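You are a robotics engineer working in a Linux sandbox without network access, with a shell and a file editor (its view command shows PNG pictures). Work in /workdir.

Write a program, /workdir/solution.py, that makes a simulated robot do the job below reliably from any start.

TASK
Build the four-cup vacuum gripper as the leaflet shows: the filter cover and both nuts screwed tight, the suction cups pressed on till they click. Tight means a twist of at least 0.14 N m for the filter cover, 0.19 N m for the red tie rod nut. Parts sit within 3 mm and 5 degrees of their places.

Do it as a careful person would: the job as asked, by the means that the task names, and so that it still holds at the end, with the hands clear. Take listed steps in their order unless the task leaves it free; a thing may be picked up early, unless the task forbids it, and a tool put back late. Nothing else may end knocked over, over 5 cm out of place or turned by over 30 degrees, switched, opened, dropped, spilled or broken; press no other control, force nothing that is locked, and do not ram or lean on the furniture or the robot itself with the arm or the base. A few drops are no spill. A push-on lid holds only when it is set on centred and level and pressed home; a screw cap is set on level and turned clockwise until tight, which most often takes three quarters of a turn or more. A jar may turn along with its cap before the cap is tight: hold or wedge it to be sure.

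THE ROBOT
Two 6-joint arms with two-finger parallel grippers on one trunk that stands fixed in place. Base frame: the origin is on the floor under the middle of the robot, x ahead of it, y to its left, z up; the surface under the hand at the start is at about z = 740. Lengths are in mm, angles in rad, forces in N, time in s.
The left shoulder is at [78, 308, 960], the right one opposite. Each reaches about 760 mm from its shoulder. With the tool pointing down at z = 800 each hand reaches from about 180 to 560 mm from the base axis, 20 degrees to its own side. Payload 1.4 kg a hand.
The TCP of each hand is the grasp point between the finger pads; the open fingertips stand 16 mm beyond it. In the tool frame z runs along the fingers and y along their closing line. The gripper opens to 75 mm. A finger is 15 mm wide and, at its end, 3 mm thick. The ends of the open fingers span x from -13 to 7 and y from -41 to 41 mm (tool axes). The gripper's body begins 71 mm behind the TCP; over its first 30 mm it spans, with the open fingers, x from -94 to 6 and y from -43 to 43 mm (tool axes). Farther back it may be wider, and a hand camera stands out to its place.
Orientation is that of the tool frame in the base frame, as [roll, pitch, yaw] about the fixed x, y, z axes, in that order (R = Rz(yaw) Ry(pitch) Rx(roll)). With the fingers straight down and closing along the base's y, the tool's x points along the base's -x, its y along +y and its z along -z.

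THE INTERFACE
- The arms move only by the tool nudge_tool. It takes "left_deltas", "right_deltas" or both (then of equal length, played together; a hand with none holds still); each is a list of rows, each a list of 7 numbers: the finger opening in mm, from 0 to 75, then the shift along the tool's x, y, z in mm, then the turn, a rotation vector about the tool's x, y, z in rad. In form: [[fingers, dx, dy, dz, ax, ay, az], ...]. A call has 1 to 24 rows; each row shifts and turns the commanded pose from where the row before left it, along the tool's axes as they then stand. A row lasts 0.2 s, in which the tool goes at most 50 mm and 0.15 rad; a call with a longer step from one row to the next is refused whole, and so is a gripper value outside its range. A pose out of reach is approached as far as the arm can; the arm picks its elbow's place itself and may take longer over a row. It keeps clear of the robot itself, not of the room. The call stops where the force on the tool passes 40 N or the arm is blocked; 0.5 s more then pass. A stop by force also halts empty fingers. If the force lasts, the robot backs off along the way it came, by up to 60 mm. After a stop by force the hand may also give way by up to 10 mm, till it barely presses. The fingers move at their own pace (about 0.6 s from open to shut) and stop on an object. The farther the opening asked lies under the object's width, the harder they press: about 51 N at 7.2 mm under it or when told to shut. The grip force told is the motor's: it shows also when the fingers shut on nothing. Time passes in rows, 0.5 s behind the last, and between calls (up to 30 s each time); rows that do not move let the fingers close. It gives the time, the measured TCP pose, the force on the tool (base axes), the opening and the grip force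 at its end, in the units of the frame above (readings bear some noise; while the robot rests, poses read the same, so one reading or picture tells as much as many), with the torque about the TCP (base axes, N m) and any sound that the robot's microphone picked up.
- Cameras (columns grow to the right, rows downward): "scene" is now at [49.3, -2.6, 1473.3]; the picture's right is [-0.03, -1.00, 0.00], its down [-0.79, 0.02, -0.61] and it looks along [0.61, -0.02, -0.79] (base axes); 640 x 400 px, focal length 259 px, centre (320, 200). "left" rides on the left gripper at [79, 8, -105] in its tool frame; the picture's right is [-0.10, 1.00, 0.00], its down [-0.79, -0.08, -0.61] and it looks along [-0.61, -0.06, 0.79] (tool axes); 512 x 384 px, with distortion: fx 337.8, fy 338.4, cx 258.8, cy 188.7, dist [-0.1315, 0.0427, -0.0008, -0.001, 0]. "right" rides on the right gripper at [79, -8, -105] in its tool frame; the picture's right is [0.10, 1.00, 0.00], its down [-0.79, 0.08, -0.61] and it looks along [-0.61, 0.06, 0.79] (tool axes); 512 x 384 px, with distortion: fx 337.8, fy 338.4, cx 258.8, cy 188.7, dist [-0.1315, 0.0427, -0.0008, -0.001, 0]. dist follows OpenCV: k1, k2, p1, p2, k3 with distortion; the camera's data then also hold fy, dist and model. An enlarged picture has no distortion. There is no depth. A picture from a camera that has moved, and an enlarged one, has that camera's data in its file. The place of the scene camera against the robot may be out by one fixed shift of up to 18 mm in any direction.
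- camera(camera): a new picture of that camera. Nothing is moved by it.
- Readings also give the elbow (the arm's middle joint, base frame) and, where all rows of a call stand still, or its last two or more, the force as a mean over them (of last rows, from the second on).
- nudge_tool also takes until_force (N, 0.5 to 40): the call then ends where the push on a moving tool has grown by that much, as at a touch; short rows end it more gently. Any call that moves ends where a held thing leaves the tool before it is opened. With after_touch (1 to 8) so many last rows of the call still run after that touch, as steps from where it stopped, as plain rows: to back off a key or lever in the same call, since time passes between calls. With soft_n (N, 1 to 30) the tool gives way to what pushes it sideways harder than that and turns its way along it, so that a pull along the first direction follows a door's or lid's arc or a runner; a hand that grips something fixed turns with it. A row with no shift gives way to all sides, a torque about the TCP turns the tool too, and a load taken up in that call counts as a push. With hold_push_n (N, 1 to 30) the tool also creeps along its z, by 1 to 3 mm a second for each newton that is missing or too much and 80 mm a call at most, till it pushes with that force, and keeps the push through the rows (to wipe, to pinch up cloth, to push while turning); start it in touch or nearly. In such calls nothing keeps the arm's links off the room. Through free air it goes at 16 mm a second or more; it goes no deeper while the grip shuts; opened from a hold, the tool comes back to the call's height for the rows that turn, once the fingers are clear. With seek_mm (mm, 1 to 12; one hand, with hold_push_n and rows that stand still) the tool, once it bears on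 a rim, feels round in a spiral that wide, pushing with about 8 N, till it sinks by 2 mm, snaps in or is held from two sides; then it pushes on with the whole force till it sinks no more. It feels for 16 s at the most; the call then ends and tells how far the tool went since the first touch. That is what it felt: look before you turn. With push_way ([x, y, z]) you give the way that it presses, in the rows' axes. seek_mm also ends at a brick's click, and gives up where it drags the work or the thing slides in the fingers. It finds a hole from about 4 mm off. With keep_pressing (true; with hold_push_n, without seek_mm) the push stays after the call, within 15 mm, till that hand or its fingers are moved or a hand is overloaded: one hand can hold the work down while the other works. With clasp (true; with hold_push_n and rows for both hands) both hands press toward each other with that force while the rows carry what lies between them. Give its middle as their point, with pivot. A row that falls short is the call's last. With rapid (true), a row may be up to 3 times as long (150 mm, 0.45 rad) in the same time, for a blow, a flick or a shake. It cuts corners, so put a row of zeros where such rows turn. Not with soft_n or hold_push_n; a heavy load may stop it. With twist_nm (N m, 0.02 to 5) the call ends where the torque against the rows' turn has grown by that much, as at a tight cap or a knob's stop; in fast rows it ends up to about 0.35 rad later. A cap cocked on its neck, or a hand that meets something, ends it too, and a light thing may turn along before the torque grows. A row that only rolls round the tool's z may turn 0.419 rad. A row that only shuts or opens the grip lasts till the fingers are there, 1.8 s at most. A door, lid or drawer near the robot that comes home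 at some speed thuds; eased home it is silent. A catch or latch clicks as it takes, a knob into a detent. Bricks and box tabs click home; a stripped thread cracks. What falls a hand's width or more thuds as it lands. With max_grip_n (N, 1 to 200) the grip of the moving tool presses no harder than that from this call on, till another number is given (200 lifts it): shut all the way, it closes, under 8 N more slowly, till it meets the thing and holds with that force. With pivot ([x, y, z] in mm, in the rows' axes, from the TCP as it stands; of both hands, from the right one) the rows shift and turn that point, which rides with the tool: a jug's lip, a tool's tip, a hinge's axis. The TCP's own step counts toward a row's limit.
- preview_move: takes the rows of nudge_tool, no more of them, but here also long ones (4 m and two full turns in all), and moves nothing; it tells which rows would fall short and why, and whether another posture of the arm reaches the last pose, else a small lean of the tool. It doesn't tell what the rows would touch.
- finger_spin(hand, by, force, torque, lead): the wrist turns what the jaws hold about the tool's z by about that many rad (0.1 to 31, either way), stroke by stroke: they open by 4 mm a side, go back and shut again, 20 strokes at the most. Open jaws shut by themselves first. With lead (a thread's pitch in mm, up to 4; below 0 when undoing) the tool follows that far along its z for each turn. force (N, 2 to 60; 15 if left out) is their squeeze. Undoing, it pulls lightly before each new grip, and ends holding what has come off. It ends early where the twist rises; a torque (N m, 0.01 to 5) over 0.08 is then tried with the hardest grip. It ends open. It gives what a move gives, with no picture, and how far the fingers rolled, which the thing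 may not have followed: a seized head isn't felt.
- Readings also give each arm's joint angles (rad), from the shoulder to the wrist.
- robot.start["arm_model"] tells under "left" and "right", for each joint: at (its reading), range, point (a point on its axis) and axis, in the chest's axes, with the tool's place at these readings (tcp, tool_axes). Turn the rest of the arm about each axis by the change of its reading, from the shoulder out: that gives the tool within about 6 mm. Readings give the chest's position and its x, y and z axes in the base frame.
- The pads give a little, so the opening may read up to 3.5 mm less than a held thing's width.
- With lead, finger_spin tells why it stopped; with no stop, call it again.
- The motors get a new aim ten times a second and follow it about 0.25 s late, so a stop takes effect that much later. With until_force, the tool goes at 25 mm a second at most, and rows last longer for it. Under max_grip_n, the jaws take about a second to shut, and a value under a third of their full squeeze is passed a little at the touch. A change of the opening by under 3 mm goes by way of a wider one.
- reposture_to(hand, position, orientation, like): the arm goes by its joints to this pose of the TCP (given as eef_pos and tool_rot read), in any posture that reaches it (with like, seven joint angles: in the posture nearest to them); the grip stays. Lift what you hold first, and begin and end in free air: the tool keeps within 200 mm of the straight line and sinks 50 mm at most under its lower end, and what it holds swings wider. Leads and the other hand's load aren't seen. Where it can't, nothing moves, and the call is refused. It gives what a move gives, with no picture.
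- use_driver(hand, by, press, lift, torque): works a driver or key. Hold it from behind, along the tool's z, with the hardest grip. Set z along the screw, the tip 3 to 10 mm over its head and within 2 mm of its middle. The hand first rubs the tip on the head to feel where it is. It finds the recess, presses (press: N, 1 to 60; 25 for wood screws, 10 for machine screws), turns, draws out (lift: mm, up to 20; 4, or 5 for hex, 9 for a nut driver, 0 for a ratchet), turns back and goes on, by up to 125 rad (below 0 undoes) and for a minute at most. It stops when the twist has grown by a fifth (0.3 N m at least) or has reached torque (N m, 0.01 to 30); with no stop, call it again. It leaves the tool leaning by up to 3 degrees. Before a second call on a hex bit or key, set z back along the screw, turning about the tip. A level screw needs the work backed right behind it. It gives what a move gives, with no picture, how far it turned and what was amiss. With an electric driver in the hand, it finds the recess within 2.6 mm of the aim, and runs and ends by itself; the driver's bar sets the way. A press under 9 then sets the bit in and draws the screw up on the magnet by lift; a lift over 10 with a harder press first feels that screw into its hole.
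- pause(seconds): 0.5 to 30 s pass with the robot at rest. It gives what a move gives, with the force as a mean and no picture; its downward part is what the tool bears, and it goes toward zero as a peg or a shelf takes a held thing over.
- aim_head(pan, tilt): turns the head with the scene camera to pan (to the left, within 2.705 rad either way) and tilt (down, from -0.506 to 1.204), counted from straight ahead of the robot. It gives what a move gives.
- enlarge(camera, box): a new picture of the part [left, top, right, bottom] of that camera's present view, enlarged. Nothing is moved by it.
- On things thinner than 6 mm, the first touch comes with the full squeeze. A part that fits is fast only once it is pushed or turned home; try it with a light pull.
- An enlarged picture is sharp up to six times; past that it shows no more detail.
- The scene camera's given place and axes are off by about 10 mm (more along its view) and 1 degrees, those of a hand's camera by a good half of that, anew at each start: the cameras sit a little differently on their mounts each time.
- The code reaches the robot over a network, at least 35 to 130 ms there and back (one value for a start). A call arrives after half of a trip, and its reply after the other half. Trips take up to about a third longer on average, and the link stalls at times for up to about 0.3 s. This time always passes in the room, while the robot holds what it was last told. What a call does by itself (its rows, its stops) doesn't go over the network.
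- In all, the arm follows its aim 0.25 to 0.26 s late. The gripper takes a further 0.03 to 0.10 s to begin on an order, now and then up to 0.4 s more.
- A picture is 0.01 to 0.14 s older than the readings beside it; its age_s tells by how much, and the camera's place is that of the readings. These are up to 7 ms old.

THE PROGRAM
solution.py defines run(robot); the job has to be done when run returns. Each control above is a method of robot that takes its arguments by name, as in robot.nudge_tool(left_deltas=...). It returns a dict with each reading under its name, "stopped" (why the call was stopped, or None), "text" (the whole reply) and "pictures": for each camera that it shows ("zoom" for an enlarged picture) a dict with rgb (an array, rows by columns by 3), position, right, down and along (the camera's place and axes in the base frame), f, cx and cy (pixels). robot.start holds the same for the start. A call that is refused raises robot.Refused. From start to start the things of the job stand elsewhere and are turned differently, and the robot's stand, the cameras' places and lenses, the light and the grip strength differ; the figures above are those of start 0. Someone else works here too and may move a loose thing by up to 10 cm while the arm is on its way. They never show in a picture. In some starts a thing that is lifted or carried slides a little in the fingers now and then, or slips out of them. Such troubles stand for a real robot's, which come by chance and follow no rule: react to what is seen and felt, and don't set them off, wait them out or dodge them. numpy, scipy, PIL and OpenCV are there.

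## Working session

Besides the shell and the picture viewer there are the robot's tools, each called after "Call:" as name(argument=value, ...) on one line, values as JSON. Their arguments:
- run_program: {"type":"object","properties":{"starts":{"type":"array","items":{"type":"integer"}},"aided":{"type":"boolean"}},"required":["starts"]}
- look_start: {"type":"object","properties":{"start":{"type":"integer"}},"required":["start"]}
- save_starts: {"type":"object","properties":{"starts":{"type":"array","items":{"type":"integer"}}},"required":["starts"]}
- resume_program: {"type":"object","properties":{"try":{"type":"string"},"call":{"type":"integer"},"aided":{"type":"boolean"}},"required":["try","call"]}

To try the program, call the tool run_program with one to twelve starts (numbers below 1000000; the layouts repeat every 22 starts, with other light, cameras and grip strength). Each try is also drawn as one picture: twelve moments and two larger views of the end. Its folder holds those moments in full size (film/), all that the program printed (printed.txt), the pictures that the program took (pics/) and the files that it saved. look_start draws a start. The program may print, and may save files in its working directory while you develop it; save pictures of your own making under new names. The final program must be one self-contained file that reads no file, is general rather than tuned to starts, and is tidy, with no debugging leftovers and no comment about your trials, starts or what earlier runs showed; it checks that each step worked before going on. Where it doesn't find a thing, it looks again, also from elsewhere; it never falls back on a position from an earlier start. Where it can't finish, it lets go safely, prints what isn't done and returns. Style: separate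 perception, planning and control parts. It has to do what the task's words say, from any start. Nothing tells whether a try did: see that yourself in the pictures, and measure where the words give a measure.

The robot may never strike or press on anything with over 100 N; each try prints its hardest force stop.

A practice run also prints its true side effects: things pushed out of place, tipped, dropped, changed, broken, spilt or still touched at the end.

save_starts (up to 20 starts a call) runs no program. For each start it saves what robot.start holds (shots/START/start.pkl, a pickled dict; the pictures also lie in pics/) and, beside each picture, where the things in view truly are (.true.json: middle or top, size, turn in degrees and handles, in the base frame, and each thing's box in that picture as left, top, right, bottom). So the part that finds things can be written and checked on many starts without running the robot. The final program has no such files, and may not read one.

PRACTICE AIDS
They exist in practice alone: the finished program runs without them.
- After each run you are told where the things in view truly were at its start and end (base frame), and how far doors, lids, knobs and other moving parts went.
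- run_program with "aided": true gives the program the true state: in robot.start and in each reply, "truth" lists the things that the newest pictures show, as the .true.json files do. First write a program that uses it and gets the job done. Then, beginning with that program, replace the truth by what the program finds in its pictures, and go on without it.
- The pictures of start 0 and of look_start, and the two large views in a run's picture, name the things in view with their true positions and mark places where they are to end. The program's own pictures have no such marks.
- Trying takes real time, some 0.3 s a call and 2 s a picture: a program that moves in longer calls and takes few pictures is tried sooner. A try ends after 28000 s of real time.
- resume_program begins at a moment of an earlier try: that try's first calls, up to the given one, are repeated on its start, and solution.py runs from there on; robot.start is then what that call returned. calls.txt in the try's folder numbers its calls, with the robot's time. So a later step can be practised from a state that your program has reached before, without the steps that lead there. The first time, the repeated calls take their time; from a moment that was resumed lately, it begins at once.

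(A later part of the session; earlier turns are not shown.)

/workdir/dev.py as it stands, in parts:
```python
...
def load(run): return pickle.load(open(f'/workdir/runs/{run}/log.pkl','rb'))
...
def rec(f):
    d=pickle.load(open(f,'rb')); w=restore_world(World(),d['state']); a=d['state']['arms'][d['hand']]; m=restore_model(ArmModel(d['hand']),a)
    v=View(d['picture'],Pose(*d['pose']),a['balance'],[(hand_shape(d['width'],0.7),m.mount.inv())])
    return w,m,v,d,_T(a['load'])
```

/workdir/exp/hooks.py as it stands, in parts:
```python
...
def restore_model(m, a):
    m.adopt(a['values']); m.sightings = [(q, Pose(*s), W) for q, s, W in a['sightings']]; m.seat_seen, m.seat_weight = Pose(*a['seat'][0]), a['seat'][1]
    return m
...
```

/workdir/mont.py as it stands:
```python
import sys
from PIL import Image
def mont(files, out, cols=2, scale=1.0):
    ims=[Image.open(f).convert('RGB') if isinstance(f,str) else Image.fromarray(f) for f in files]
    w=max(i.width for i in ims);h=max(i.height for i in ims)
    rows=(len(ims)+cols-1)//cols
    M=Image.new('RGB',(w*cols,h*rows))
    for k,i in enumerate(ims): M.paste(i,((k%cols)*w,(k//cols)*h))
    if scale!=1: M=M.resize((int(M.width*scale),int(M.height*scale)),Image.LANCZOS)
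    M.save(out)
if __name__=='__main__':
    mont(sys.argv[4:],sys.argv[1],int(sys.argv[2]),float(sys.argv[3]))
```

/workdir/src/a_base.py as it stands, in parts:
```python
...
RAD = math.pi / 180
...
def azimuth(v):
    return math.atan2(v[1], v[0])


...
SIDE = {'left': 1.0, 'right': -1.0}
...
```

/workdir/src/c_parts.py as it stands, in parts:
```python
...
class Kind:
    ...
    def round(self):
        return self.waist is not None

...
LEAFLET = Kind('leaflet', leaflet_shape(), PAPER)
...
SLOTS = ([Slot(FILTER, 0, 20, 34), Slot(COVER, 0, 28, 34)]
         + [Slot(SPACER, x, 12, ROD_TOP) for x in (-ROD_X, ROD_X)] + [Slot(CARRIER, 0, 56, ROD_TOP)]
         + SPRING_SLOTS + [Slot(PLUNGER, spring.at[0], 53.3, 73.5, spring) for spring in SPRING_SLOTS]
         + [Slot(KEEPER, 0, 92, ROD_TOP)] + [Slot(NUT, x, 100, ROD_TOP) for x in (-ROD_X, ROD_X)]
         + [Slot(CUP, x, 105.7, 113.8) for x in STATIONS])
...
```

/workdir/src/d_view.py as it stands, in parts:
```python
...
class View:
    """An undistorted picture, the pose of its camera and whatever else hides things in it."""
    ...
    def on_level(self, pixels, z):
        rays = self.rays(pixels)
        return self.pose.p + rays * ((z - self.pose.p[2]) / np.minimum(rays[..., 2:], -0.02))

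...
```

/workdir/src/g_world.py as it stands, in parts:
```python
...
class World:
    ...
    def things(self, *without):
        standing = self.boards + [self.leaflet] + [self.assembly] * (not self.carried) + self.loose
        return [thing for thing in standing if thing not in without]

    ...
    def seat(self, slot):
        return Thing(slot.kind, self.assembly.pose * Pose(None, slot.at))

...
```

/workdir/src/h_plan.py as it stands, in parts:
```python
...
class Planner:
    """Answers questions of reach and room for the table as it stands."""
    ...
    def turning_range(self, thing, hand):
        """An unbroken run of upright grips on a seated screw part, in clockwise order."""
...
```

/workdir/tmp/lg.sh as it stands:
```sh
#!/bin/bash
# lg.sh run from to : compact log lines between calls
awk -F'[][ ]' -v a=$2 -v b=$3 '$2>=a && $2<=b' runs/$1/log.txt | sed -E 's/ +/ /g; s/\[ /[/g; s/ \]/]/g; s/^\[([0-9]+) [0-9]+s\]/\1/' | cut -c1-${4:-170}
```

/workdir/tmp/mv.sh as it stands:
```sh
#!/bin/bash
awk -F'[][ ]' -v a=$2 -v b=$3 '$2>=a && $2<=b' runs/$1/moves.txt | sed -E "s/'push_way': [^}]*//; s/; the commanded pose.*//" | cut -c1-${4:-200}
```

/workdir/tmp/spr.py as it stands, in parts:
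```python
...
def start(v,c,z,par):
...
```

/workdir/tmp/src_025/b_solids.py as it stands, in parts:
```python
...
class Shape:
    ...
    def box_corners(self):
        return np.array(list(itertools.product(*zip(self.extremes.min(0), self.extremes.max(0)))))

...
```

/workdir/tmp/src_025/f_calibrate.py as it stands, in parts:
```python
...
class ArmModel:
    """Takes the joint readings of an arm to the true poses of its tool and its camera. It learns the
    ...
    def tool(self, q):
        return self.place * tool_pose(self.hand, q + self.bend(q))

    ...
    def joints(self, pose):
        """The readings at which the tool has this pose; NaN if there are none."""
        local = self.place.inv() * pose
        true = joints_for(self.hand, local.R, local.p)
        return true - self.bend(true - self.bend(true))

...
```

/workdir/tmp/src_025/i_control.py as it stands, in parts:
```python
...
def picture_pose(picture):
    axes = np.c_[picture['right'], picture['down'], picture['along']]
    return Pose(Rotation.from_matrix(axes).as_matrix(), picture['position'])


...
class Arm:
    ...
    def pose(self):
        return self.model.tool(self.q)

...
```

```bash
cd /workdir && cat > tmp/k5.py <<'E'
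from dev import *
d=pickle.load(open('shots/21/start.pkl','rb'))
for h in SIDE: print(h,[ (j['range']) for j in d['arm_model'][h]['joints']] if 'joints' in d['arm_model'][h] else d['arm_model'][h])
p=d['pictures']['scene']; v=View(p,picture_pose(p))
for z in (870,900): print(z,v.on_level(np.array([[172,246],[278,192],[470,398],[290,398],[262,255.]]),z).round())
print(v.on_level(np.array([[28,237],[140,41],[512,56],[555,265.]]),740).round())
print(LEAFLET.shape.box_corners[[0,-1]])
print([l for l in d['text'].split('\n') if 'allow' in l])
E
./py tmp/k5.py; sed -n '/^class Kind/,/^FINGER/p' src/c_parts.py | grep -vE '^\s*$' | cut -c1-190 | head -120
```

```text
left {'at': [-0.09128, -0.06458, 0.0, 1.96088, 1.24966, 1.57376, -0.09058], 'range': [[-2.58309, 3.01942], [-1.53589, 2.05949], [0.0, 0.0], [0.03491, 3.05433], [-1.53589, 1.53589], [0.03491, 3.10669], [-2.05949, 2.05949]], 'point': [[60.0, 300.0, -40.9], [79.9, 301.8, 0.0], [79.9, 301.8, 0.0], [63.0, 300.2, 263.5], [313.2, 323.2, 242.0], [352.3, 326.8, 167.8], [312.8, 323.3, 132.7]], 'axis': [[0.0, 0.0, -1.0], [-0.0912, 0.9958, 0.0], [0.0, 0.0, 0.0], [-0.0912, 0.9958, 0.0], [-0.0912, 0.9958, 0.0], [0.9958, 0.0912, -0.0042], [0.0045, -0.0025, 1.0]], 'slides': [False, False, False, False, False, False, False], 'tcp': [268.2, 323.6, 1.9], 'tool_axes': [[-1.0, -0.0008, 0.0045], [-0.0008, 1.0, 0.0025], [-0.0045, 0.0025, -1.0]]}
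right {'at': [0.94981, 0.66672, 0.0, 1.01142, 1.46643, 1.56713, 0.94841], 'range': [[-2.58309, 3.01942], [-1.53589, 2.05949], [0.0, 0.0], [0.03491, 3.05433], [-1.53589, 1.53589], [0.03491, 3.10669], [-2.05949, 2.05949]], 'point': [[60.0, -300.0, -40.9], [71.6, -283.7, 0.0], [71.6, -283.7, 0.0], [166.6, -150.9, 207.5], [312.1, 52.4, 240.8], [335.0, 84.3, 166.7], [311.8, 52.2, 131.5]], 'axis': [[0.0, 0.0, 1.0], [-0.8133, 0.5819, 0.0], [0.0, 0.0, 0.0], [-0.8133, 0.5819, 0.0], [-0.8133, 0.5819, 0.0], [-0.5819, -0.8133, 0.003], [-0.0047, -0.0004, -1.0]], 'slides': [False, False, False, False, False, False, False], 'tcp': [267.2, 52.1, 0.8], 'tool_axes': [[-1.0, -0.0013, 0.0047], [-0.0013, 1.0, -0.0004], [-0.0047, -0.0004, -1.0]]}
870 [[ -63.  428.  870.]
 [ 176.  384.  870.]
 [ 166. -129.  870.]
 [ -50.   66.  870.]
 [  61.  290.  870.]]
900 [[ -60.  409.  900.]
 [ 167.  368.  900.]
 [ 158. -119.  900.]
 [ -47.   66.  900.]
 [  58.  279.  900.]]
[[-336.  773.  740.]
 [ 238. 1330.  740.]
 [1205.  337.  740.]
 [ 580. -151.  740.]]
[[   0.42 -212.     -0.09]
 [ 131.9   212.    276.42]]
[]
class Kind:
    """A sort of thing; a round one has its foot at the origin and its axis along z.
    grip         (z, width) of the place where it is held from its top; side_grip, low_grip: from its side, from its foot
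    grip_play    how far above that place the fingers may hold it
    free_fall    how far above its seat it may be let go
    waist        (z, height above the ground, tilt) of the point that it rests about when it lies on its side
    steadiness   how far it may be tilted and still settle upright
    torque       the twist from which on it counts as tight, if it has a thread
    squeeze      the force that it is held with
    weight       in N, where it bends the arm
    clearness    the share of its edges that agree at the least when it is rightly seen between the fingers
    """
    def __init__(self, name, shape, material, grip=None, waist=None, reversible=False, low_grip=None, side_grip=None,
                 grip_play=3.5, free_fall=3.5, steadiness=12, torque=0.0, squeeze=20.0, weight=0.0, clearness=0.55):
        self.name, self.shape, self.material, self.waist, self.reversible = name, shape, material, waist, reversible
        self.grip, self.side_grip, self.low_grip = grip, side_grip or grip, low_grip or side_grip or grip
        self.grip_play, self.free_fall = grip_play, free_fall
        self.steadiness, self.topple_cost, self.torque = steadiness * RAD, 0.5 * (steadiness < 5), torque
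        self.squeeze, self.weight, self.clearness = squeeze, weight, clearness
        self.height = float(shape.extremes[:, 2].max())
    @property
    def round(self):
        return self.waist is not None
    def grip_place(self, slant):
        """Where it is held by fingers at this angle to its axis."""
        return self.grip if abs(slant) < 57 * RAD else self.side_grip if abs(slant) < 117 * RAD else self.low_grip
    def upright(self, spot, yaw=0.0):
        return Pose(rot_z(yaw), spot)
    def inverted(self, spot):
        return Pose(rot_y(math.pi), spot + self.height * UP)
    def lying(self, spot, yaw):
        z, height, tilt = self.waist
        R = rot_z(yaw) @ rot_y(tilt * RAD)
        return Pose(R, spot + height * UP - z * R[:, 2])
def flange_shape():
    plate = [(88 + 12 * math.cos(a), 13 + 12 * math.sin(a)) for a in np.linspace(0, 90, 5) * RAD]
    quarter = plate + [(52 * math.cos(a), 52 * math.sin(a)) for a in np.linspace(28.7, 90, 9) * RAD]
    half = quarter + [(-x, y) for x, y in quarter[-2::-1]]
    rim = half + [(-x, -y) for x, y in half]
    shape = Shape().block([(sx * x, sy * y, z) for x, y in plate for sx in (1, -1) for sy in (1, -1) for z in (0, 12)], METAL)
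    shape.lathe([(52, 0), (52, 12), (0, 12)], METAL, smooth=(0, 1)).box(72, 38, 12, 28, BLUE)
    shape.lines += [((*a, z), (*b, z)) for a, b in zip(rim, rim[1:] + rim[:1]) for z in (0, 12)]
    shape.lathe([(11.8, 28), (11.8, 34), (10.2, 34), (9, 32.7), (9, 28.1, HOLE), (0, 28.1, HOLE)], BRASS, smooth=(2, 4))
    for x in (-ROD_X, ROD_X):
        shape.lathe([(4, 12), (4, 101), (4.3, 101), (4.3, 110.5), (3, ROD_TOP), (0, ROD_TOP)], MIRROR, (x, 0), smooth=(1, 2, 3))
    for at in itertools.product((-25, 25), (-35, 35)):
        shape.lathe([(3.5, 12), (2.1, 14), (0, 14)], HOLE, at, smooth=(1,))
    return shape
def carrier_shape():
    shape = Shape().box(270, 32, 0, 10, BLACK)
    for x in (-ROD_X, ROD_X):
        shape.lathe([(11, 10), (11, 36), (4.6, 36), (0, 36)], BLACK, (x, 0))
    for x in STATIONS:
        shape.lathe([(6.45, 10), (6.45, 17.5), (5.6, 17.5), (4.35, 16.1), (0, 16, HOLE)], BRASS, (x, 0), smooth=(2,))
    return shape
def keeper_shape():
    shape = Shape().box(270, 28, 0, 8, METAL)
    for x in (-ROD_X, ROD_X) + STATIONS:
        shape.bore(x, 6.8 if x in STATIONS else 4.7, 8)
    return shape
def board_shape(material, pegs, sockets=()):
    shape = Shape().box(*BOARD_SIZE, 0, BOARD_TOP, material)
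    for x, y, radius, top in pegs:
        shape.lathe([(radius, BOARD_TOP), (radius, top), (0, top)], METAL, (x, y))
    for at in sockets:
        shape.lathe([(9.5, BOARD_TOP), (9.5, 26), (4.5, 26), (0, 26, HOLE)], METAL, at)
    return shape
def leaflet_shape():
    sheet = Pose(rot_y(25 * RAD))([(0, -212, 1), (0, 212, 1), (0, 212, 305), (0, -212, 305)])
    shape = Shape().block(np.r_[sheet, sheet + (3, 0, -1)], PAPER)
    shape.lines += [(sheet[k - 1], sheet[k]) for k in range(4)]
    return shape
PEG_ROWS = (-87, -29, 29, 87)
BOARDS = [Kind('green board', board_shape(GREEN, [(100, -80, 3.3, 22), (40, -80, 3.3, 22), (-20, -80, 3.3, 18)]), GREEN),
          Kind('beige board', board_shape(BEIGE, [(35, y, 6, 13) for y in PEG_ROWS] + [(-30, y, 3, 14) for y in PEG_ROWS]
                                          + [(-92, y, 3.3, 18) for y in (-40, 40)], [(100, y) for y in PEG_ROWS]), BEIGE)]
LEAFLET = Kind('leaflet', leaflet_shape(), PAPER)
FLANGE = Kind('flange', flange_shape(), BLUE, (23, 38), steadiness=3, squeeze=60.0, weight=6.9, clearness=0.5)
FLANGE_NECK = (35, 23.6)
CARRIER = Kind('carrier bar', carrier_shape(), BLACK, (7, 32), grip_play=4, free_fall=5, steadiness=3, squeeze=60.0, weight=1.3)
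KEEPER = Kind('keeper bar', keeper_shape(), METAL, (7, 28), grip_play=4, free_fall=5, steadiness=3, squeeze=60.0, weight=0.8)
FILTER = Kind('filter element', Shape().lathe(
    [(0, 0, HOLE), (4, 0, HOLE), (7.7, 0), (7.7, 2), (8.35, 2), (8.35, 24), (7.7, 24), (7.7, 26), (4, 26), (0, 26, HOLE)],
    WHITE, smooth=(3, 4, 5, 6)), WHITE, (22, 16.2), (13, 8.2, 90), reversible=True)
COVER = Kind('filter cover', Shape().lathe(
    [(0, 0), (12.4, 0, HOLE), (15.5, 0), (15.5, 3), (15.9, 3), (15.9, 18.5), (15.5, 18.5), (15.3, 21), (13.5, 23.5), (0, 23.5)],
    BRASS, smooth=(3, 4, 5, 6, 7)), BRASS, (15, 31.5), (11, 15.8, 90), torque=0.14)
SPACER = Kind('spacer', Shape().lathe(
    [(0, 0), (4.5, 0, HOLE), (10.9, 0), (10.9, 44, MIRROR), (5.75, 44), (4.5, 42.9), (0, 42.9, HOLE)],
    METAL), METAL, (36, 21.6), (22, 10.9, 90), reversible=True, free_fall=20, steadiness=6, clearness=0.43)
SPRING = Kind('spring', Shape().lathe(
    [(6.95, 1), (8.7, 1), (8.7, 19), (6.95, 19), (6.95, 1)], WIRE, smooth=(0, 4)), WIRE, (13, 17.4), (10, 8.7, 90),
    reversible=True, squeeze=45.0, clearness=0.3)
PLUNGER = Kind('plunger', Shape().lathe(
    [(0, 0), (4, 0, MIRROR), (4, 32.2, MIRROR), (10, 32.2), (10, 37.3), (6, 37.3), (6, 50.9), (4.65, 52.4),
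     (3.5, 52.4), (3.5, 59.2), (2.3, 60.5), (0, 60.5)], BRASS), BRASS, (34.7, 20), (34.5, 10.2, 85), steadiness=3, squeeze=45.0)
NUT = Kind('nut', Shape().lathe(
    [(0, 0), (4.3, 0, HOLE), (9, 0), (9, 3), (7.5, 3), (7.5, 18.7), (12.8, 18.7), (12.8, 30.2), (12, 31), (0, 31)],
    RED, smooth=(7,)), RED, (25, 25.2), (19, 12.7, 85), low_grip=(3, 18), torque=0.19, clearness=0.43)
CUP = Kind('suction cup', Shape().lathe(
    [(0, 0), (3.7, 0, HOLE), (9, 0), (9, 10.2), (8, 11.2), (13.5, 15), (8.1, 18), (16, 23.9), (15.7, 25), (0, 23)],
    TEAL, smooth=(4, 6)), TEAL, (21, 32), (15, 12.9, 72), low_grip=(13.5, 27), clearness=0.5)
class Slot:
    """The place of one part in the frame of the flange, and the height from which on it is a close fit.
    A part that has slid down a rod or snapped on is captive: it cannot fall off. A plunger rests on a spring,
    which stands higher than its mouth by `rim`; without the spring it sinks by as much."""
    def __init__(self, kind, x, z, mouth, spring=None):
        self.kind, self.at, self.depth, self.captive = kind, vec(x, 0, z), mouth - z, mouth >= ROD_TOP
        self.spring, self.rim = spring, spring.at[2] + SPRING.height - mouth if spring else 0.0
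SPRING_SLOTS = [Slot(SPRING, x, 66, 73.5) for x in STATIONS]
SLOTS = ([Slot(FILTER, 0, 20, 34), Slot(COVER, 0, 28, 34)]
         + [Slot(SPACER, x, 12, ROD_TOP) for x in (-ROD_X, ROD_X)] + [Slot(CARRIER, 0, 56, ROD_TOP)]
         + SPRING_SLOTS + [Slot(PLUNGER, spring.at[0], 53.3, 73.5, spring) for spring in SPRING_SLOTS]
         + [Slot(KEEPER, 0, 92, ROD_TOP)] + [Slot(NUT, x, 100, ROD_TOP) for x in (-ROD_X, ROD_X)]
         + [Slot(CUP, x, 105.7, 113.8) for x in STATIONS])
PAD = vec(-1, 0, 9.5)
# Sections through a finger, in the tool frame: z, near x, far x, thickness, and how far the inner
# face falls back at the near and at the far edge.
FINGER = [(16, 6, -6.7, 2.8, 0, 0), (-11, 6.1, -28.9, 7.6, 0, 0.7), (-44.5, 6.3, -60.6, 21.7, 2, 3.2),
```

```bash
cd /workdir && cp -r src tmp/src_026 && cat > tmp/k6.py <<'E'
from dev import *
w,m,v,d,load=rec('runs/026_start28/v1171_load.pkl')
models={h:restore_model(ArmModel(h),d['state']['arms'][h]) for h in SIDE}
slot=[s for s in SLOTS if s not in w.filled][0]; print(slot.kind.name,slot.at,w.seat(slot).pose.p)
P=Planner(w,models,w.things())
for h in SIDE:
    print(h,[(round(azimuth(-g.pose.R[:,0])/RAD),models[h].joints(g.pose)[2].round(2)) for g in P.turning_range(w.seat(slot),h)])
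print(azimuth(-m.tool(d['q']).R[:,0])/RAD)
E
./py tmp/k6.py; tmp/lg.sh 026_start28 1140 1162 | grep PLAN; tmp/mv.sh 026_start28 1174 1178;  tmp/lg.sh 026_start47 1483 1492;  tmp/mv.sh 026_start47 1483 1490
```

```text
nut [ 80.   0. 100.] [371.6   51.02 840.  ]
left [(30, np.float64(1.41)), (15, np.float64(1.35)), (0, np.float64(1.29)), (-15, np.float64(1.25)), (-30, np.float64(1.22)), (-45, np.float64(1.22)), (-60, np.float64(1.24)), (-75, np.float64(1.27)), (-90, np.float64(1.32)), (-105, np.float64(1.38))]
right [(30, np.float64(0.8)), (15, np.float64(0.86)), (0, np.float64(0.94)), (-15, np.float64(1.03)), (-30, np.float64(1.12)), (-45, np.float64(1.21)), (-60, np.float64(1.29))]
164.84063480376545
1156 PLAN nut [421.74 -62.82 763.54] r dir0 lean0 sl0 op42 > r dir165 lean0 sl0 op42 0.6 final
[1174 1934.7] nudge r 4  p [370.4, 61.9, 903.9] F [-0.7, -0.1, 0.1] T [-0.04, -0.03, 0.01] w 25.0 16.9 
[1175 1936.9] nudge r 8  p [370.3, 63.9, 899.2] F [0.3, 1.4, 4.9] T [-0.05, 0.08, 0.01] w 25.0 16.5 
[1176 1953.7] nudge r 2 {'hold_push_n': 5.0, 'seek_mm': 2.5, } p [370.6, 64.4, 898.3] F [-1.34, -0.94, 5.63] T [-0.11, 0.08, -0.02] w 25.0 16.6 ['the right tool went since the first touch: [0.1, 0.5, 
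[1177 1955.2] nudge r 4  p [381.4, 76.7, 905.1] F [-0.1, -1.0, -0.2] T [-0.01, -0.02, -0.01] w 25.0 16.2 
[1178 1956.0] nudge r 1  p [381.4, 76.8, 905.1] F [-0.36, -0.29, -0.15] T [0.0, 0.0, -0.05] w 25.0 16.4 
1483 load 0.83 [0.78 0.59 0.63] [-17.2 -1.4 0.3] at [-1.34 0.6 9.84] 29.8 
1483 put down 0.0
1484 again [-4.96 -5.4 -11.58] [-2.1 0.1 0.]
1489 SETBACK a pose is out of reach
[1484 2567.9] nudge r 5  p [361.1, 184.2, 785.7] F [-0.3, 0.8, -0.1] T [-0.03, 0.06, -0.03] w 29.8 16.2 
[1485 2569.9] nudge r 7  p [358.5, 180.2, 775.9] F [-0.3, -0.9, -0.5] T [-0.02, 0.02, 0.01] w 29.8 16.5 
[1486 2571.3] nudge r 4  p [356.1, 177.2, 768.2] F [-1.2, -2.7, 1.3] T [0.03, 0.05, 0.0] w 29.8 16.6 
[1487 2572.8] nudge r 4  p [356.1, 178.9, 764.8] F [0.4, -0.3, 0.5] T [-0.01, 0.01, 0.03] w 29.8 16.4 
[1488 2574.2] nudge r 4  p [357.7, 184.3, 772.4] F [-0.6, -0.8, 0.8] T [0.01, 0.05, -0.02] w 29.8 15.8 
[1489 2575.2] nudge r 1  p [356.4, 179.4, 768.3] F [0.12, -0.16, 0.1] T [0.02, 0.0, -0.03] w 48.7 0.0 
[1490 2580.7] nudge r 24  p [354.9, -431.9, 1137.3] F [0.8, -0.2, 0.9] T [0.0, 0.01, -0.03] w 48.7 0.0 
```

```bash
cd /workdir && wc -l src/*.py exp/hooks.py tmp/mock.py && cat src/a_base.py src/b_solids.py
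```

```text
   198 src/a_base.py
   176 src/b_solids.py
   189 src/c_parts.py
   215 src/d_view.py
   397 src/e_find.py
   121 src/f_calibrate.py
   191 src/g_world.py
   490 src/h_plan.py
   196 src/i_control.py
   270 src/j_job.py
   327 src/k_build.py
    86 exp/hooks.py
    69 tmp/mock.py
  2925 total
"""Builds the four-cup vacuum gripper of the leaflet with two arms and three cameras."""
import collections
import copy
import functools
import itertools
import math

import cv2
import numpy as np
from scipy.optimize import least_squares
from scipy.spatial import ConvexHull
from scipy.spatial.distance import cdist
from scipy.spatial.transform import Rotation

# ======================================================================================
# Geometry helpers
# ======================================================================================

UP = np.array([0.0, 0.0, 1.0])
RAD = math.pi / 180


def vec(*values):
    return np.array(values, float)


def unit(v):
    return np.asarray(v, float) / max(np.linalg.norm(v), 1e-12)


def norm(v):
    return float(np.linalg.norm(v))


def wrap(angle):
    return (angle + math.pi) % (2 * math.pi) - math.pi


def rot(rotvec):
    return cv2.Rodrigues(np.asarray(rotvec, float).reshape(3, 1))[0]


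def rotvec(matrix):
    return Rotation.from_matrix(matrix).as_rotvec()


def rot_z(angle):
    c, s = math.cos(angle), math.sin(angle)
    return np.array([[c, -s, 0], [s, c, 0], [0, 0, 1.0]])


def rot_y(angle):
    c, s = math.cos(angle), math.sin(angle)
    return np.array([[c, 0, s], [0, 1.0, 0], [-s, 0, c]])


def rot_x(angle):
    c, s = math.cos(angle), math.sin(angle)
    return np.array([[1.0, 0, 0], [0, c, -s], [0, s, c]])


def angle_between(a, b):
    return math.atan2(norm(np.cross(a, b)), float(np.dot(a, b)))


def turn_onto(a, b):
    """The smallest rotation that takes direction a to direction b."""
    axis = np.cross(a, b)
    if norm(axis) < 1e-9:
        axis = np.cross(a, vec(1, 0.01, 0.02))
    return rot(unit(axis) * angle_between(a, b))


def heading(angle):
    return vec(math.cos(angle), math.sin(angle), 0)


def azimuth(v):
    return math.atan2(v[1], v[0])


class Pose:
    """A rigid transform: rotation matrix R and position p."""

    def __init__(self, R=None, p=None):
        self.R = np.eye(3) if R is None else np.array(R, float)
        self.p = np.zeros(3) if p is None else np.array(p, float)

    def __mul__(self, other):
        return Pose(self.R @ other.R, self.R @ other.p + self.p)

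    def __call__(self, points):
        return np.asarray(points, float) @ self.R.T + self.p

    @property
    def axis(self):
        return self.R[:, 2]

    @property
    def yaw(self):
        return azimuth(self.R[:, 0])

    def inv(self):
        return Pose(self.R.T, -self.R.T @ self.p)

    def shifted(self, shift):
        return Pose(self.R, self.p + shift)

    def nudged(self, twist):
        """Shifted by twist[:3] and turned about its own origin by twist[3:], in the outer axes."""
        return Pose(rot(twist[3:]) @ self.R, self.p + twist[:3])

    def turned_about(self, R, point):
        return Pose(R @ self.R, R @ (self.p - point) + point)

    def twist_to(self, other):
        return np.r_[other.p - self.p, rotvec(other.R @ self.R.T)]


def tool_axes(direction, lean):
    """Tool orientation with a level closing line: the fingers point down, leaning by `lean`
    toward the azimuth `direction`, and the camera sits on the side opposite to `direction`."""
    return rot_z(direction) @ rot_y(-lean) @ np.diag([-1.0, 1.0, -1.0])


# ======================================================================================
# Arm kinematics
# ======================================================================================

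SIDE = {'left': 1.0, 'right': -1.0}
SHOULDER_X, SHOULDER_Y, SHOULDER_Z, SHOULDER_OUT = 60.0, 300.0, 960.0, 20.0
UPPER_ARM, FOREARM, WRIST_DROP = 264.0, (245.0, 60.0), 74.0
TOOL_OFFSET, TOOL_LENGTH = 44.0, 166.3
JOINT_LOW = vec(-1.3, -1.2, 0.33, -1.535, 0.2, -2.059)
JOINT_HIGH = vec(1.7, 2.0, 2.9, 1.535, 2.94, 2.059)
JOINT_STIFFNESS = vec(80, 80, 80, 10, 10, 10)


def shoulder(hand):
    return vec(SHOULDER_X, SIDE[hand] * SHOULDER_Y, SHOULDER_Z)


def arm_frames(hand, q):
    """The frames behind the six joints, and the tool pose last."""
    s = SIDE[hand]
    steps = [Pose(rot_z(-s * q[0]), shoulder(hand)),
             Pose(rot_y(q[1]), (SHOULDER_OUT, 0, 0)),
             Pose(rot_y(q[2] - math.pi / 2), (0, 0, UPPER_ARM)),
             Pose(rot_y(q[3] - math.pi / 2), (FOREARM[0], 0, FOREARM[1])),
             Pose(rot_x(s * (q[4] - math.pi / 2)), (0, 0, -WRIST_DROP)),
             Pose(rot_z(s * q[5])),
             Pose(np.diag([-1.0, 1.0, -1.0]), (-TOOL_OFFSET, 0, -TOOL_LENGTH))]
    return list(itertools.accumulate(steps, lambda a, b: a * b))


def tool_pose(hand, q):
    return arm_frames(hand, q)[-1]


def tool_poses(hand, q):
    """As tool_pose, for a stack of joint readings: the rotations and the positions."""
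    s = SIDE[hand]
    swing, upper, lower, pitch = -s * q[:, 0], q[:, 1], q[:, 1] + q[:, 2] - math.pi / 2, q[:, 1:4].sum(1) - math.pi
    wrist = Rotation.from_euler('ZYX', np.c_[swing, pitch, s * (q[:, 4] - math.pi / 2)])
    R = (wrist * Rotation.from_rotvec(s * q[:, 5:] * UP)).as_matrix() * (-1, 1, -1)
    out = SHOULDER_OUT + UPPER_ARM * np.sin(upper) + FOREARM[0] * np.cos(lower) + FOREARM[1] * np.sin(lower) - WRIST_DROP * np.sin(pitch)
    up = UPPER_ARM * np.cos(upper) - FOREARM[0] * np.sin(lower) + FOREARM[1] * np.cos(lower) - WRIST_DROP * np.cos(pitch)
    return R, shoulder(hand) + np.c_[out * np.cos(swing), out * np.sin(swing), up] + R @ (TOOL_OFFSET, 0, TOOL_LENGTH)


def joints_for(hand, R, p):
    """Elbow-up joint angles for one tool pose or a stack of them, whatever their limits; NaN where the arm is too short."""
    s = SIDE[hand]
    wrist = R @ (-TOOL_OFFSET, 0, -TOOL_LENGTH) + p - shoulder(hand)
    swing = np.arctan2(wrist[..., 1], wrist[..., 0])
    cos, sin = np.cos(swing)[..., None], np.sin(swing)[..., None]
    ahead, aside = cos * R[..., 0, :] + sin * R[..., 1, :], cos * R[..., 1, :] - sin * R[..., 0, :]
    pitch = np.arctan2(-ahead[..., 2], -R[..., 2, 2])
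    side_tilt, roll = np.arcsin(np.clip(aside[..., 2], -1, 1)), np.arctan2(-aside[..., 0], aside[..., 1])
    x = np.hypot(wrist[..., 0], wrist[..., 1]) - SHOULDER_OUT + WRIST_DROP * np.sin(pitch)
    z = wrist[..., 2] + WRIST_DROP * np.cos(pitch)
    span, forearm = np.hypot(x, z), math.hypot(*FOREARM)
    span = np.where((span > 100) & (span < UPPER_ARM + forearm), span, np.nan)
    upper = np.arctan2(x, z) - np.arccos((UPPER_ARM ** 2 + span ** 2 - forearm ** 2) / (2 * UPPER_ARM * span))
    lower = math.atan2(FOREARM[1], FOREARM[0]) - np.arctan2(z - UPPER_ARM * np.cos(upper), x - UPPER_ARM * np.sin(upper))
    return np.stack([-s * swing, upper, lower - upper + math.pi / 2, wrap(pitch - lower + math.pi / 2),
                     s * side_tilt + math.pi / 2, s * roll], axis=-1)


def joint_slack(q):
    """How far the joint that is nearest to a limit is from it; negative beyond the limits or out of reach."""
    return np.nan_to_num(np.minimum(q - JOINT_LOW, JOINT_HIGH - q).min(-1), nan=-1.0)


def giving(hand, q, force):
    """How far the soft joints give way under a force at the TCP."""
    jacobian = np.array([tool_pose(hand, q + 1e-3 * step).p - tool_pose(hand, q).p for step in np.eye(6)])
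    return jacobian @ force / JOINT_STIFFNESS


# ======================================================================================
# Solid models: what the parts look like from a given eye point
# ======================================================================================

NOTHING, GREEN, BEIGE, METAL, MIRROR, WIRE, WHITE, HOLE, BLACK, BRASS, RED, TEAL, BLUE, PAPER = range(14)


class Shape:
    """A rigid solid made of upright cones and convex blocks, with the edges a camera can see."""

    def __init__(self):
        self.cones, self.blocks, self.rings, self.lines = [], [], [], []
        self._tables = None

    def lathe(self, profile, material, at=(0.0, 0.0), smooth=()):
        """A solid of revolution. The profile runs outward, up and inward again as (r, z) or
        (r, z, material of the stretch that ends there); corners listed in smooth show no ring."""
        for k, (a, b) in enumerate(zip(profile, profile[1:])):
            self.cones.append((*at, a[0], a[1], b[0], b[1], b[2] if len(b) > 2 else material))
        for k, corner in enumerate(profile):
            if corner[0] > 0 and k not in smooth:
                self.rings.append((*at, corner[0], corner[1]))
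        return self

    def block(self, corners, material):
        hull = ConvexHull(np.array(corners, float))
        self.blocks.append((np.unique(hull.equations.round(6), axis=0), material, hull.points[hull.vertices]))
        return self

    def prism(self, outline, z0, z1, material, sharp=True):
        self.block([(x, y, z) for x, y in outline for z in (z0, z1)], material)
        for a, b in zip(outline, outline[1:] + outline[:1]):
            self.lines += [((*a, z), (*b, z)) for z in (z0, z1)]
            if sharp:
                self.lines.append(((*a, z0), (*a, z1)))
        return self

    def box(self, length, width, z0, z1, material):
        x, y = length / 2, width / 2
        return self.prism([(-x, -y), (x, -y), (x, y), (-x, y)], z0, z1, material)

    def bore(self, x, radius, z, material=HOLE):
        """A hole in a flat top, seen as a dark disc."""
        return self.lathe([(radius, z + 0.02), (0, z + 0.02)], material, (x, 0.0))

    def join(self, other, shift):
        x, y, z = shift
        self.cones += [tuple(np.add(cone, (x, y, 0, z, 0, z, 0))) for cone in other.cones]
        self.rings += [tuple(np.add(ring, (x, y, 0, z))) for ring in other.rings]
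        self.lines += [np.add(line, shift) for line in other.lines]
        for _, material, corners in other.blocks:
            self.block(corners + shift, material)
        return self

    @property
    def tables(self):
        if self._tables is None:
            cones = np.array(self.cones, float).reshape(-1, 7)
            points = [b[2] for b in self.blocks] + [np.array(l, float) for l in self.lines]
            for sx, sy in ((1, 0), (-1, 0), (0, 1), (0, -1)):
                for r, z in ((2, 3), (4, 5)):
                    points.append(np.c_[cones[:, 0] + sx * cones[:, r], cones[:, 1] + sy * cones[:, r], cones[:, z]])
            points = np.concatenate(points)
            middle = (points.min(0) + points.max(0)) / 2
            self._tables = cones, middle, np.linalg.norm(points - middle, axis=1).max() * 1.05 + 1, points
        return self._tables

    @property
    def middle(self):
        return self.tables[1]

    @property
    def radius(self):
        return self.tables[2]

    @property
    def extremes(self):
        return self.tables[3]

    def box_corners(self):
        return np.array(list(itertools.product(*zip(self.extremes.min(0), self.extremes.max(0)))))

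    def pieces(self):
        """The corners of convex pieces that together cover the solid."""
        circle = np.array([heading(k * math.pi / 8) for k in range(16)])
        return [block[2] for block in self.blocks] + [
            np.r_[(x, y, z0) + r0 * circle, (x, y, z1) + r1 * circle] for x, y, r0, z0, r1, z1, _ in self.cones if z1 > z0]

    def cast(self, eye, rays):
        """Distance along each unit ray to the solid (inf where it misses) and the material hit."""
        cones, middle, radius, _ = self.tables
        depth, material = np.full(len(rays), np.inf), np.zeros(len(rays), int)
        ahead = rays @ (middle - eye)
        near = np.flatnonzero((norm(middle - eye) ** 2 - ahead ** 2 < radius ** 2) & (ahead > -radius))
        if not len(near):
            return depth, material
        d = rays[near]
        hits, kinds = [], []
        with np.errstate(all='ignore'):
            if len(cones):
                cx, cy, r0, z0, r1, z1, kind = cones.T
                ox, oy, dx, dy, dz = eye[0] - cx, eye[1] - cy, d[:, :1], d[:, 1:2], d[:, 2:]
                flat = np.abs(z1 - z0) < 1e-6
                slope = (r1 - r0) / np.where(flat, 1, z1 - z0)
                r_eye = r0 + slope * (eye[2] - z0)
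                a = dx * dx + dy * dy - (slope * dz) ** 2
                b = ox * dx + oy * dy - r_eye * slope * dz
                root = np.sqrt(b * b - a * (ox * ox + oy * oy - r_eye ** 2))
                best = np.full(a.shape, np.inf)
                for t in ((-b - root) / a, (-b + root) / a):
                    z = eye[2] + t * dz
                    best = np.where((t > 0) & ((z - z0) * (z - z1) <= 0) & (t < best), t, best)
                t = (z0 - eye[2]) / dz
                r = np.hypot(ox + t * dx, oy + t * dy)
                hits.append(np.where(flat, np.where((t > 0) & ((r - r0) * (r - r1) <= 0), t, np.inf), best))
                kinds += list(kind.astype(int))
            for planes, kind, _ in self.blocks:
                rate = d @ planes[:, :3].T
                t = -(planes[:, :3] @ eye + planes[:, 3]) / np.where(rate == 0, 1e-12, rate)
                enter, leave = np.where(rate < 0, t, -np.inf).max(1), np.where(rate >= 0, t, np.inf).min(1)
                hits.append(np.where((enter < leave) & (enter > 0), enter, np.inf)[:, None])
                kinds.append(kind)
        hits = np.concatenate(hits, axis=1)
        first = hits.argmin(1)
        depth[near] = hits[np.arange(len(near)), first]
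        material[near] = np.where(np.isfinite(depth[near]), np.array(kinds)[first], NOTHING)
        return depth, material

    def edges(self, eye, spacing):
        """Points about `spacing` apart on all creases and outlines, and their tangents."""
        lines = list(self.lines)
        for cx, cy, r0, z0, r1, z1, _ in self.cones:
            if z1 - z0 < 1.5:
                continue
            away = math.hypot(eye[0] - cx, eye[1] - cy)
            cosine = (r0 + (r1 - r0) / (z1 - z0) * (eye[2] - z0)) / max(away, 1e-6)
            if abs(cosine) < 1:
                for turn in (math.acos(cosine), -math.acos(cosine)):
                    c, s, _ = heading(math.atan2(eye[1] - cy, eye[0] - cx) + turn)
                    lines.append(((cx + r0 * c, cy + r0 * s, z0), (cx + r1 * c, cy + r1 * s, z1)))
        points, tangents = [], []
        if lines:
            ends = np.array(lines, float)
            span = ends[:, 1] - ends[:, 0]
            length = np.linalg.norm(span, axis=1)
            which, share = spread(length / spacing, 1)
            points.append(ends[which, 0] + share[:, None] * span[which])
            tangents.append((span / length[:, None])[which])
        if self.rings:
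            rings = np.array(self.rings, float)
            which, share = spread(2 * math.pi * rings[:, 2] / spacing, 10)
            (cx, cy, r, z), c, s = rings[which].T, np.cos(2 * math.pi * share), np.sin(2 * math.pi * share)
            points.append(np.c_[cx + r * c, cy + r * s, z])
            tangents.append(np.c_[-s, c, 0 * c])
        return np.concatenate(points), np.concatenate(tangents)


def spread(amounts, least):
    """For each curve so many evenly spread samples: the curve's index and the share along it."""
    counts = np.maximum(np.round(amounts).astype(int), least)
    which = np.repeat(np.arange(len(counts)), counts)
    return which, (np.arange(len(which)) - np.repeat(np.cumsum(counts) - counts, counts) + 0.5) / counts[which]


def cast_all(bodies, eye, rays):
    """The first hit of each ray among (shape, pose) pairs: distance, material, index of the body."""
    depth, material, owner = np.full(len(rays), np.inf), np.zeros(len(rays), int), np.full(len(rays), -1)
    for k, (shape, pose) in enumerate(bodies):
        d, m = shape.cast(pose.R.T @ (eye - pose.p), rays @ pose.R)
        nearer = d < depth
        depth[nearer], material[nearer], owner[nearer] = d[nearer], m[nearer], k
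    return depth, material, owner
```

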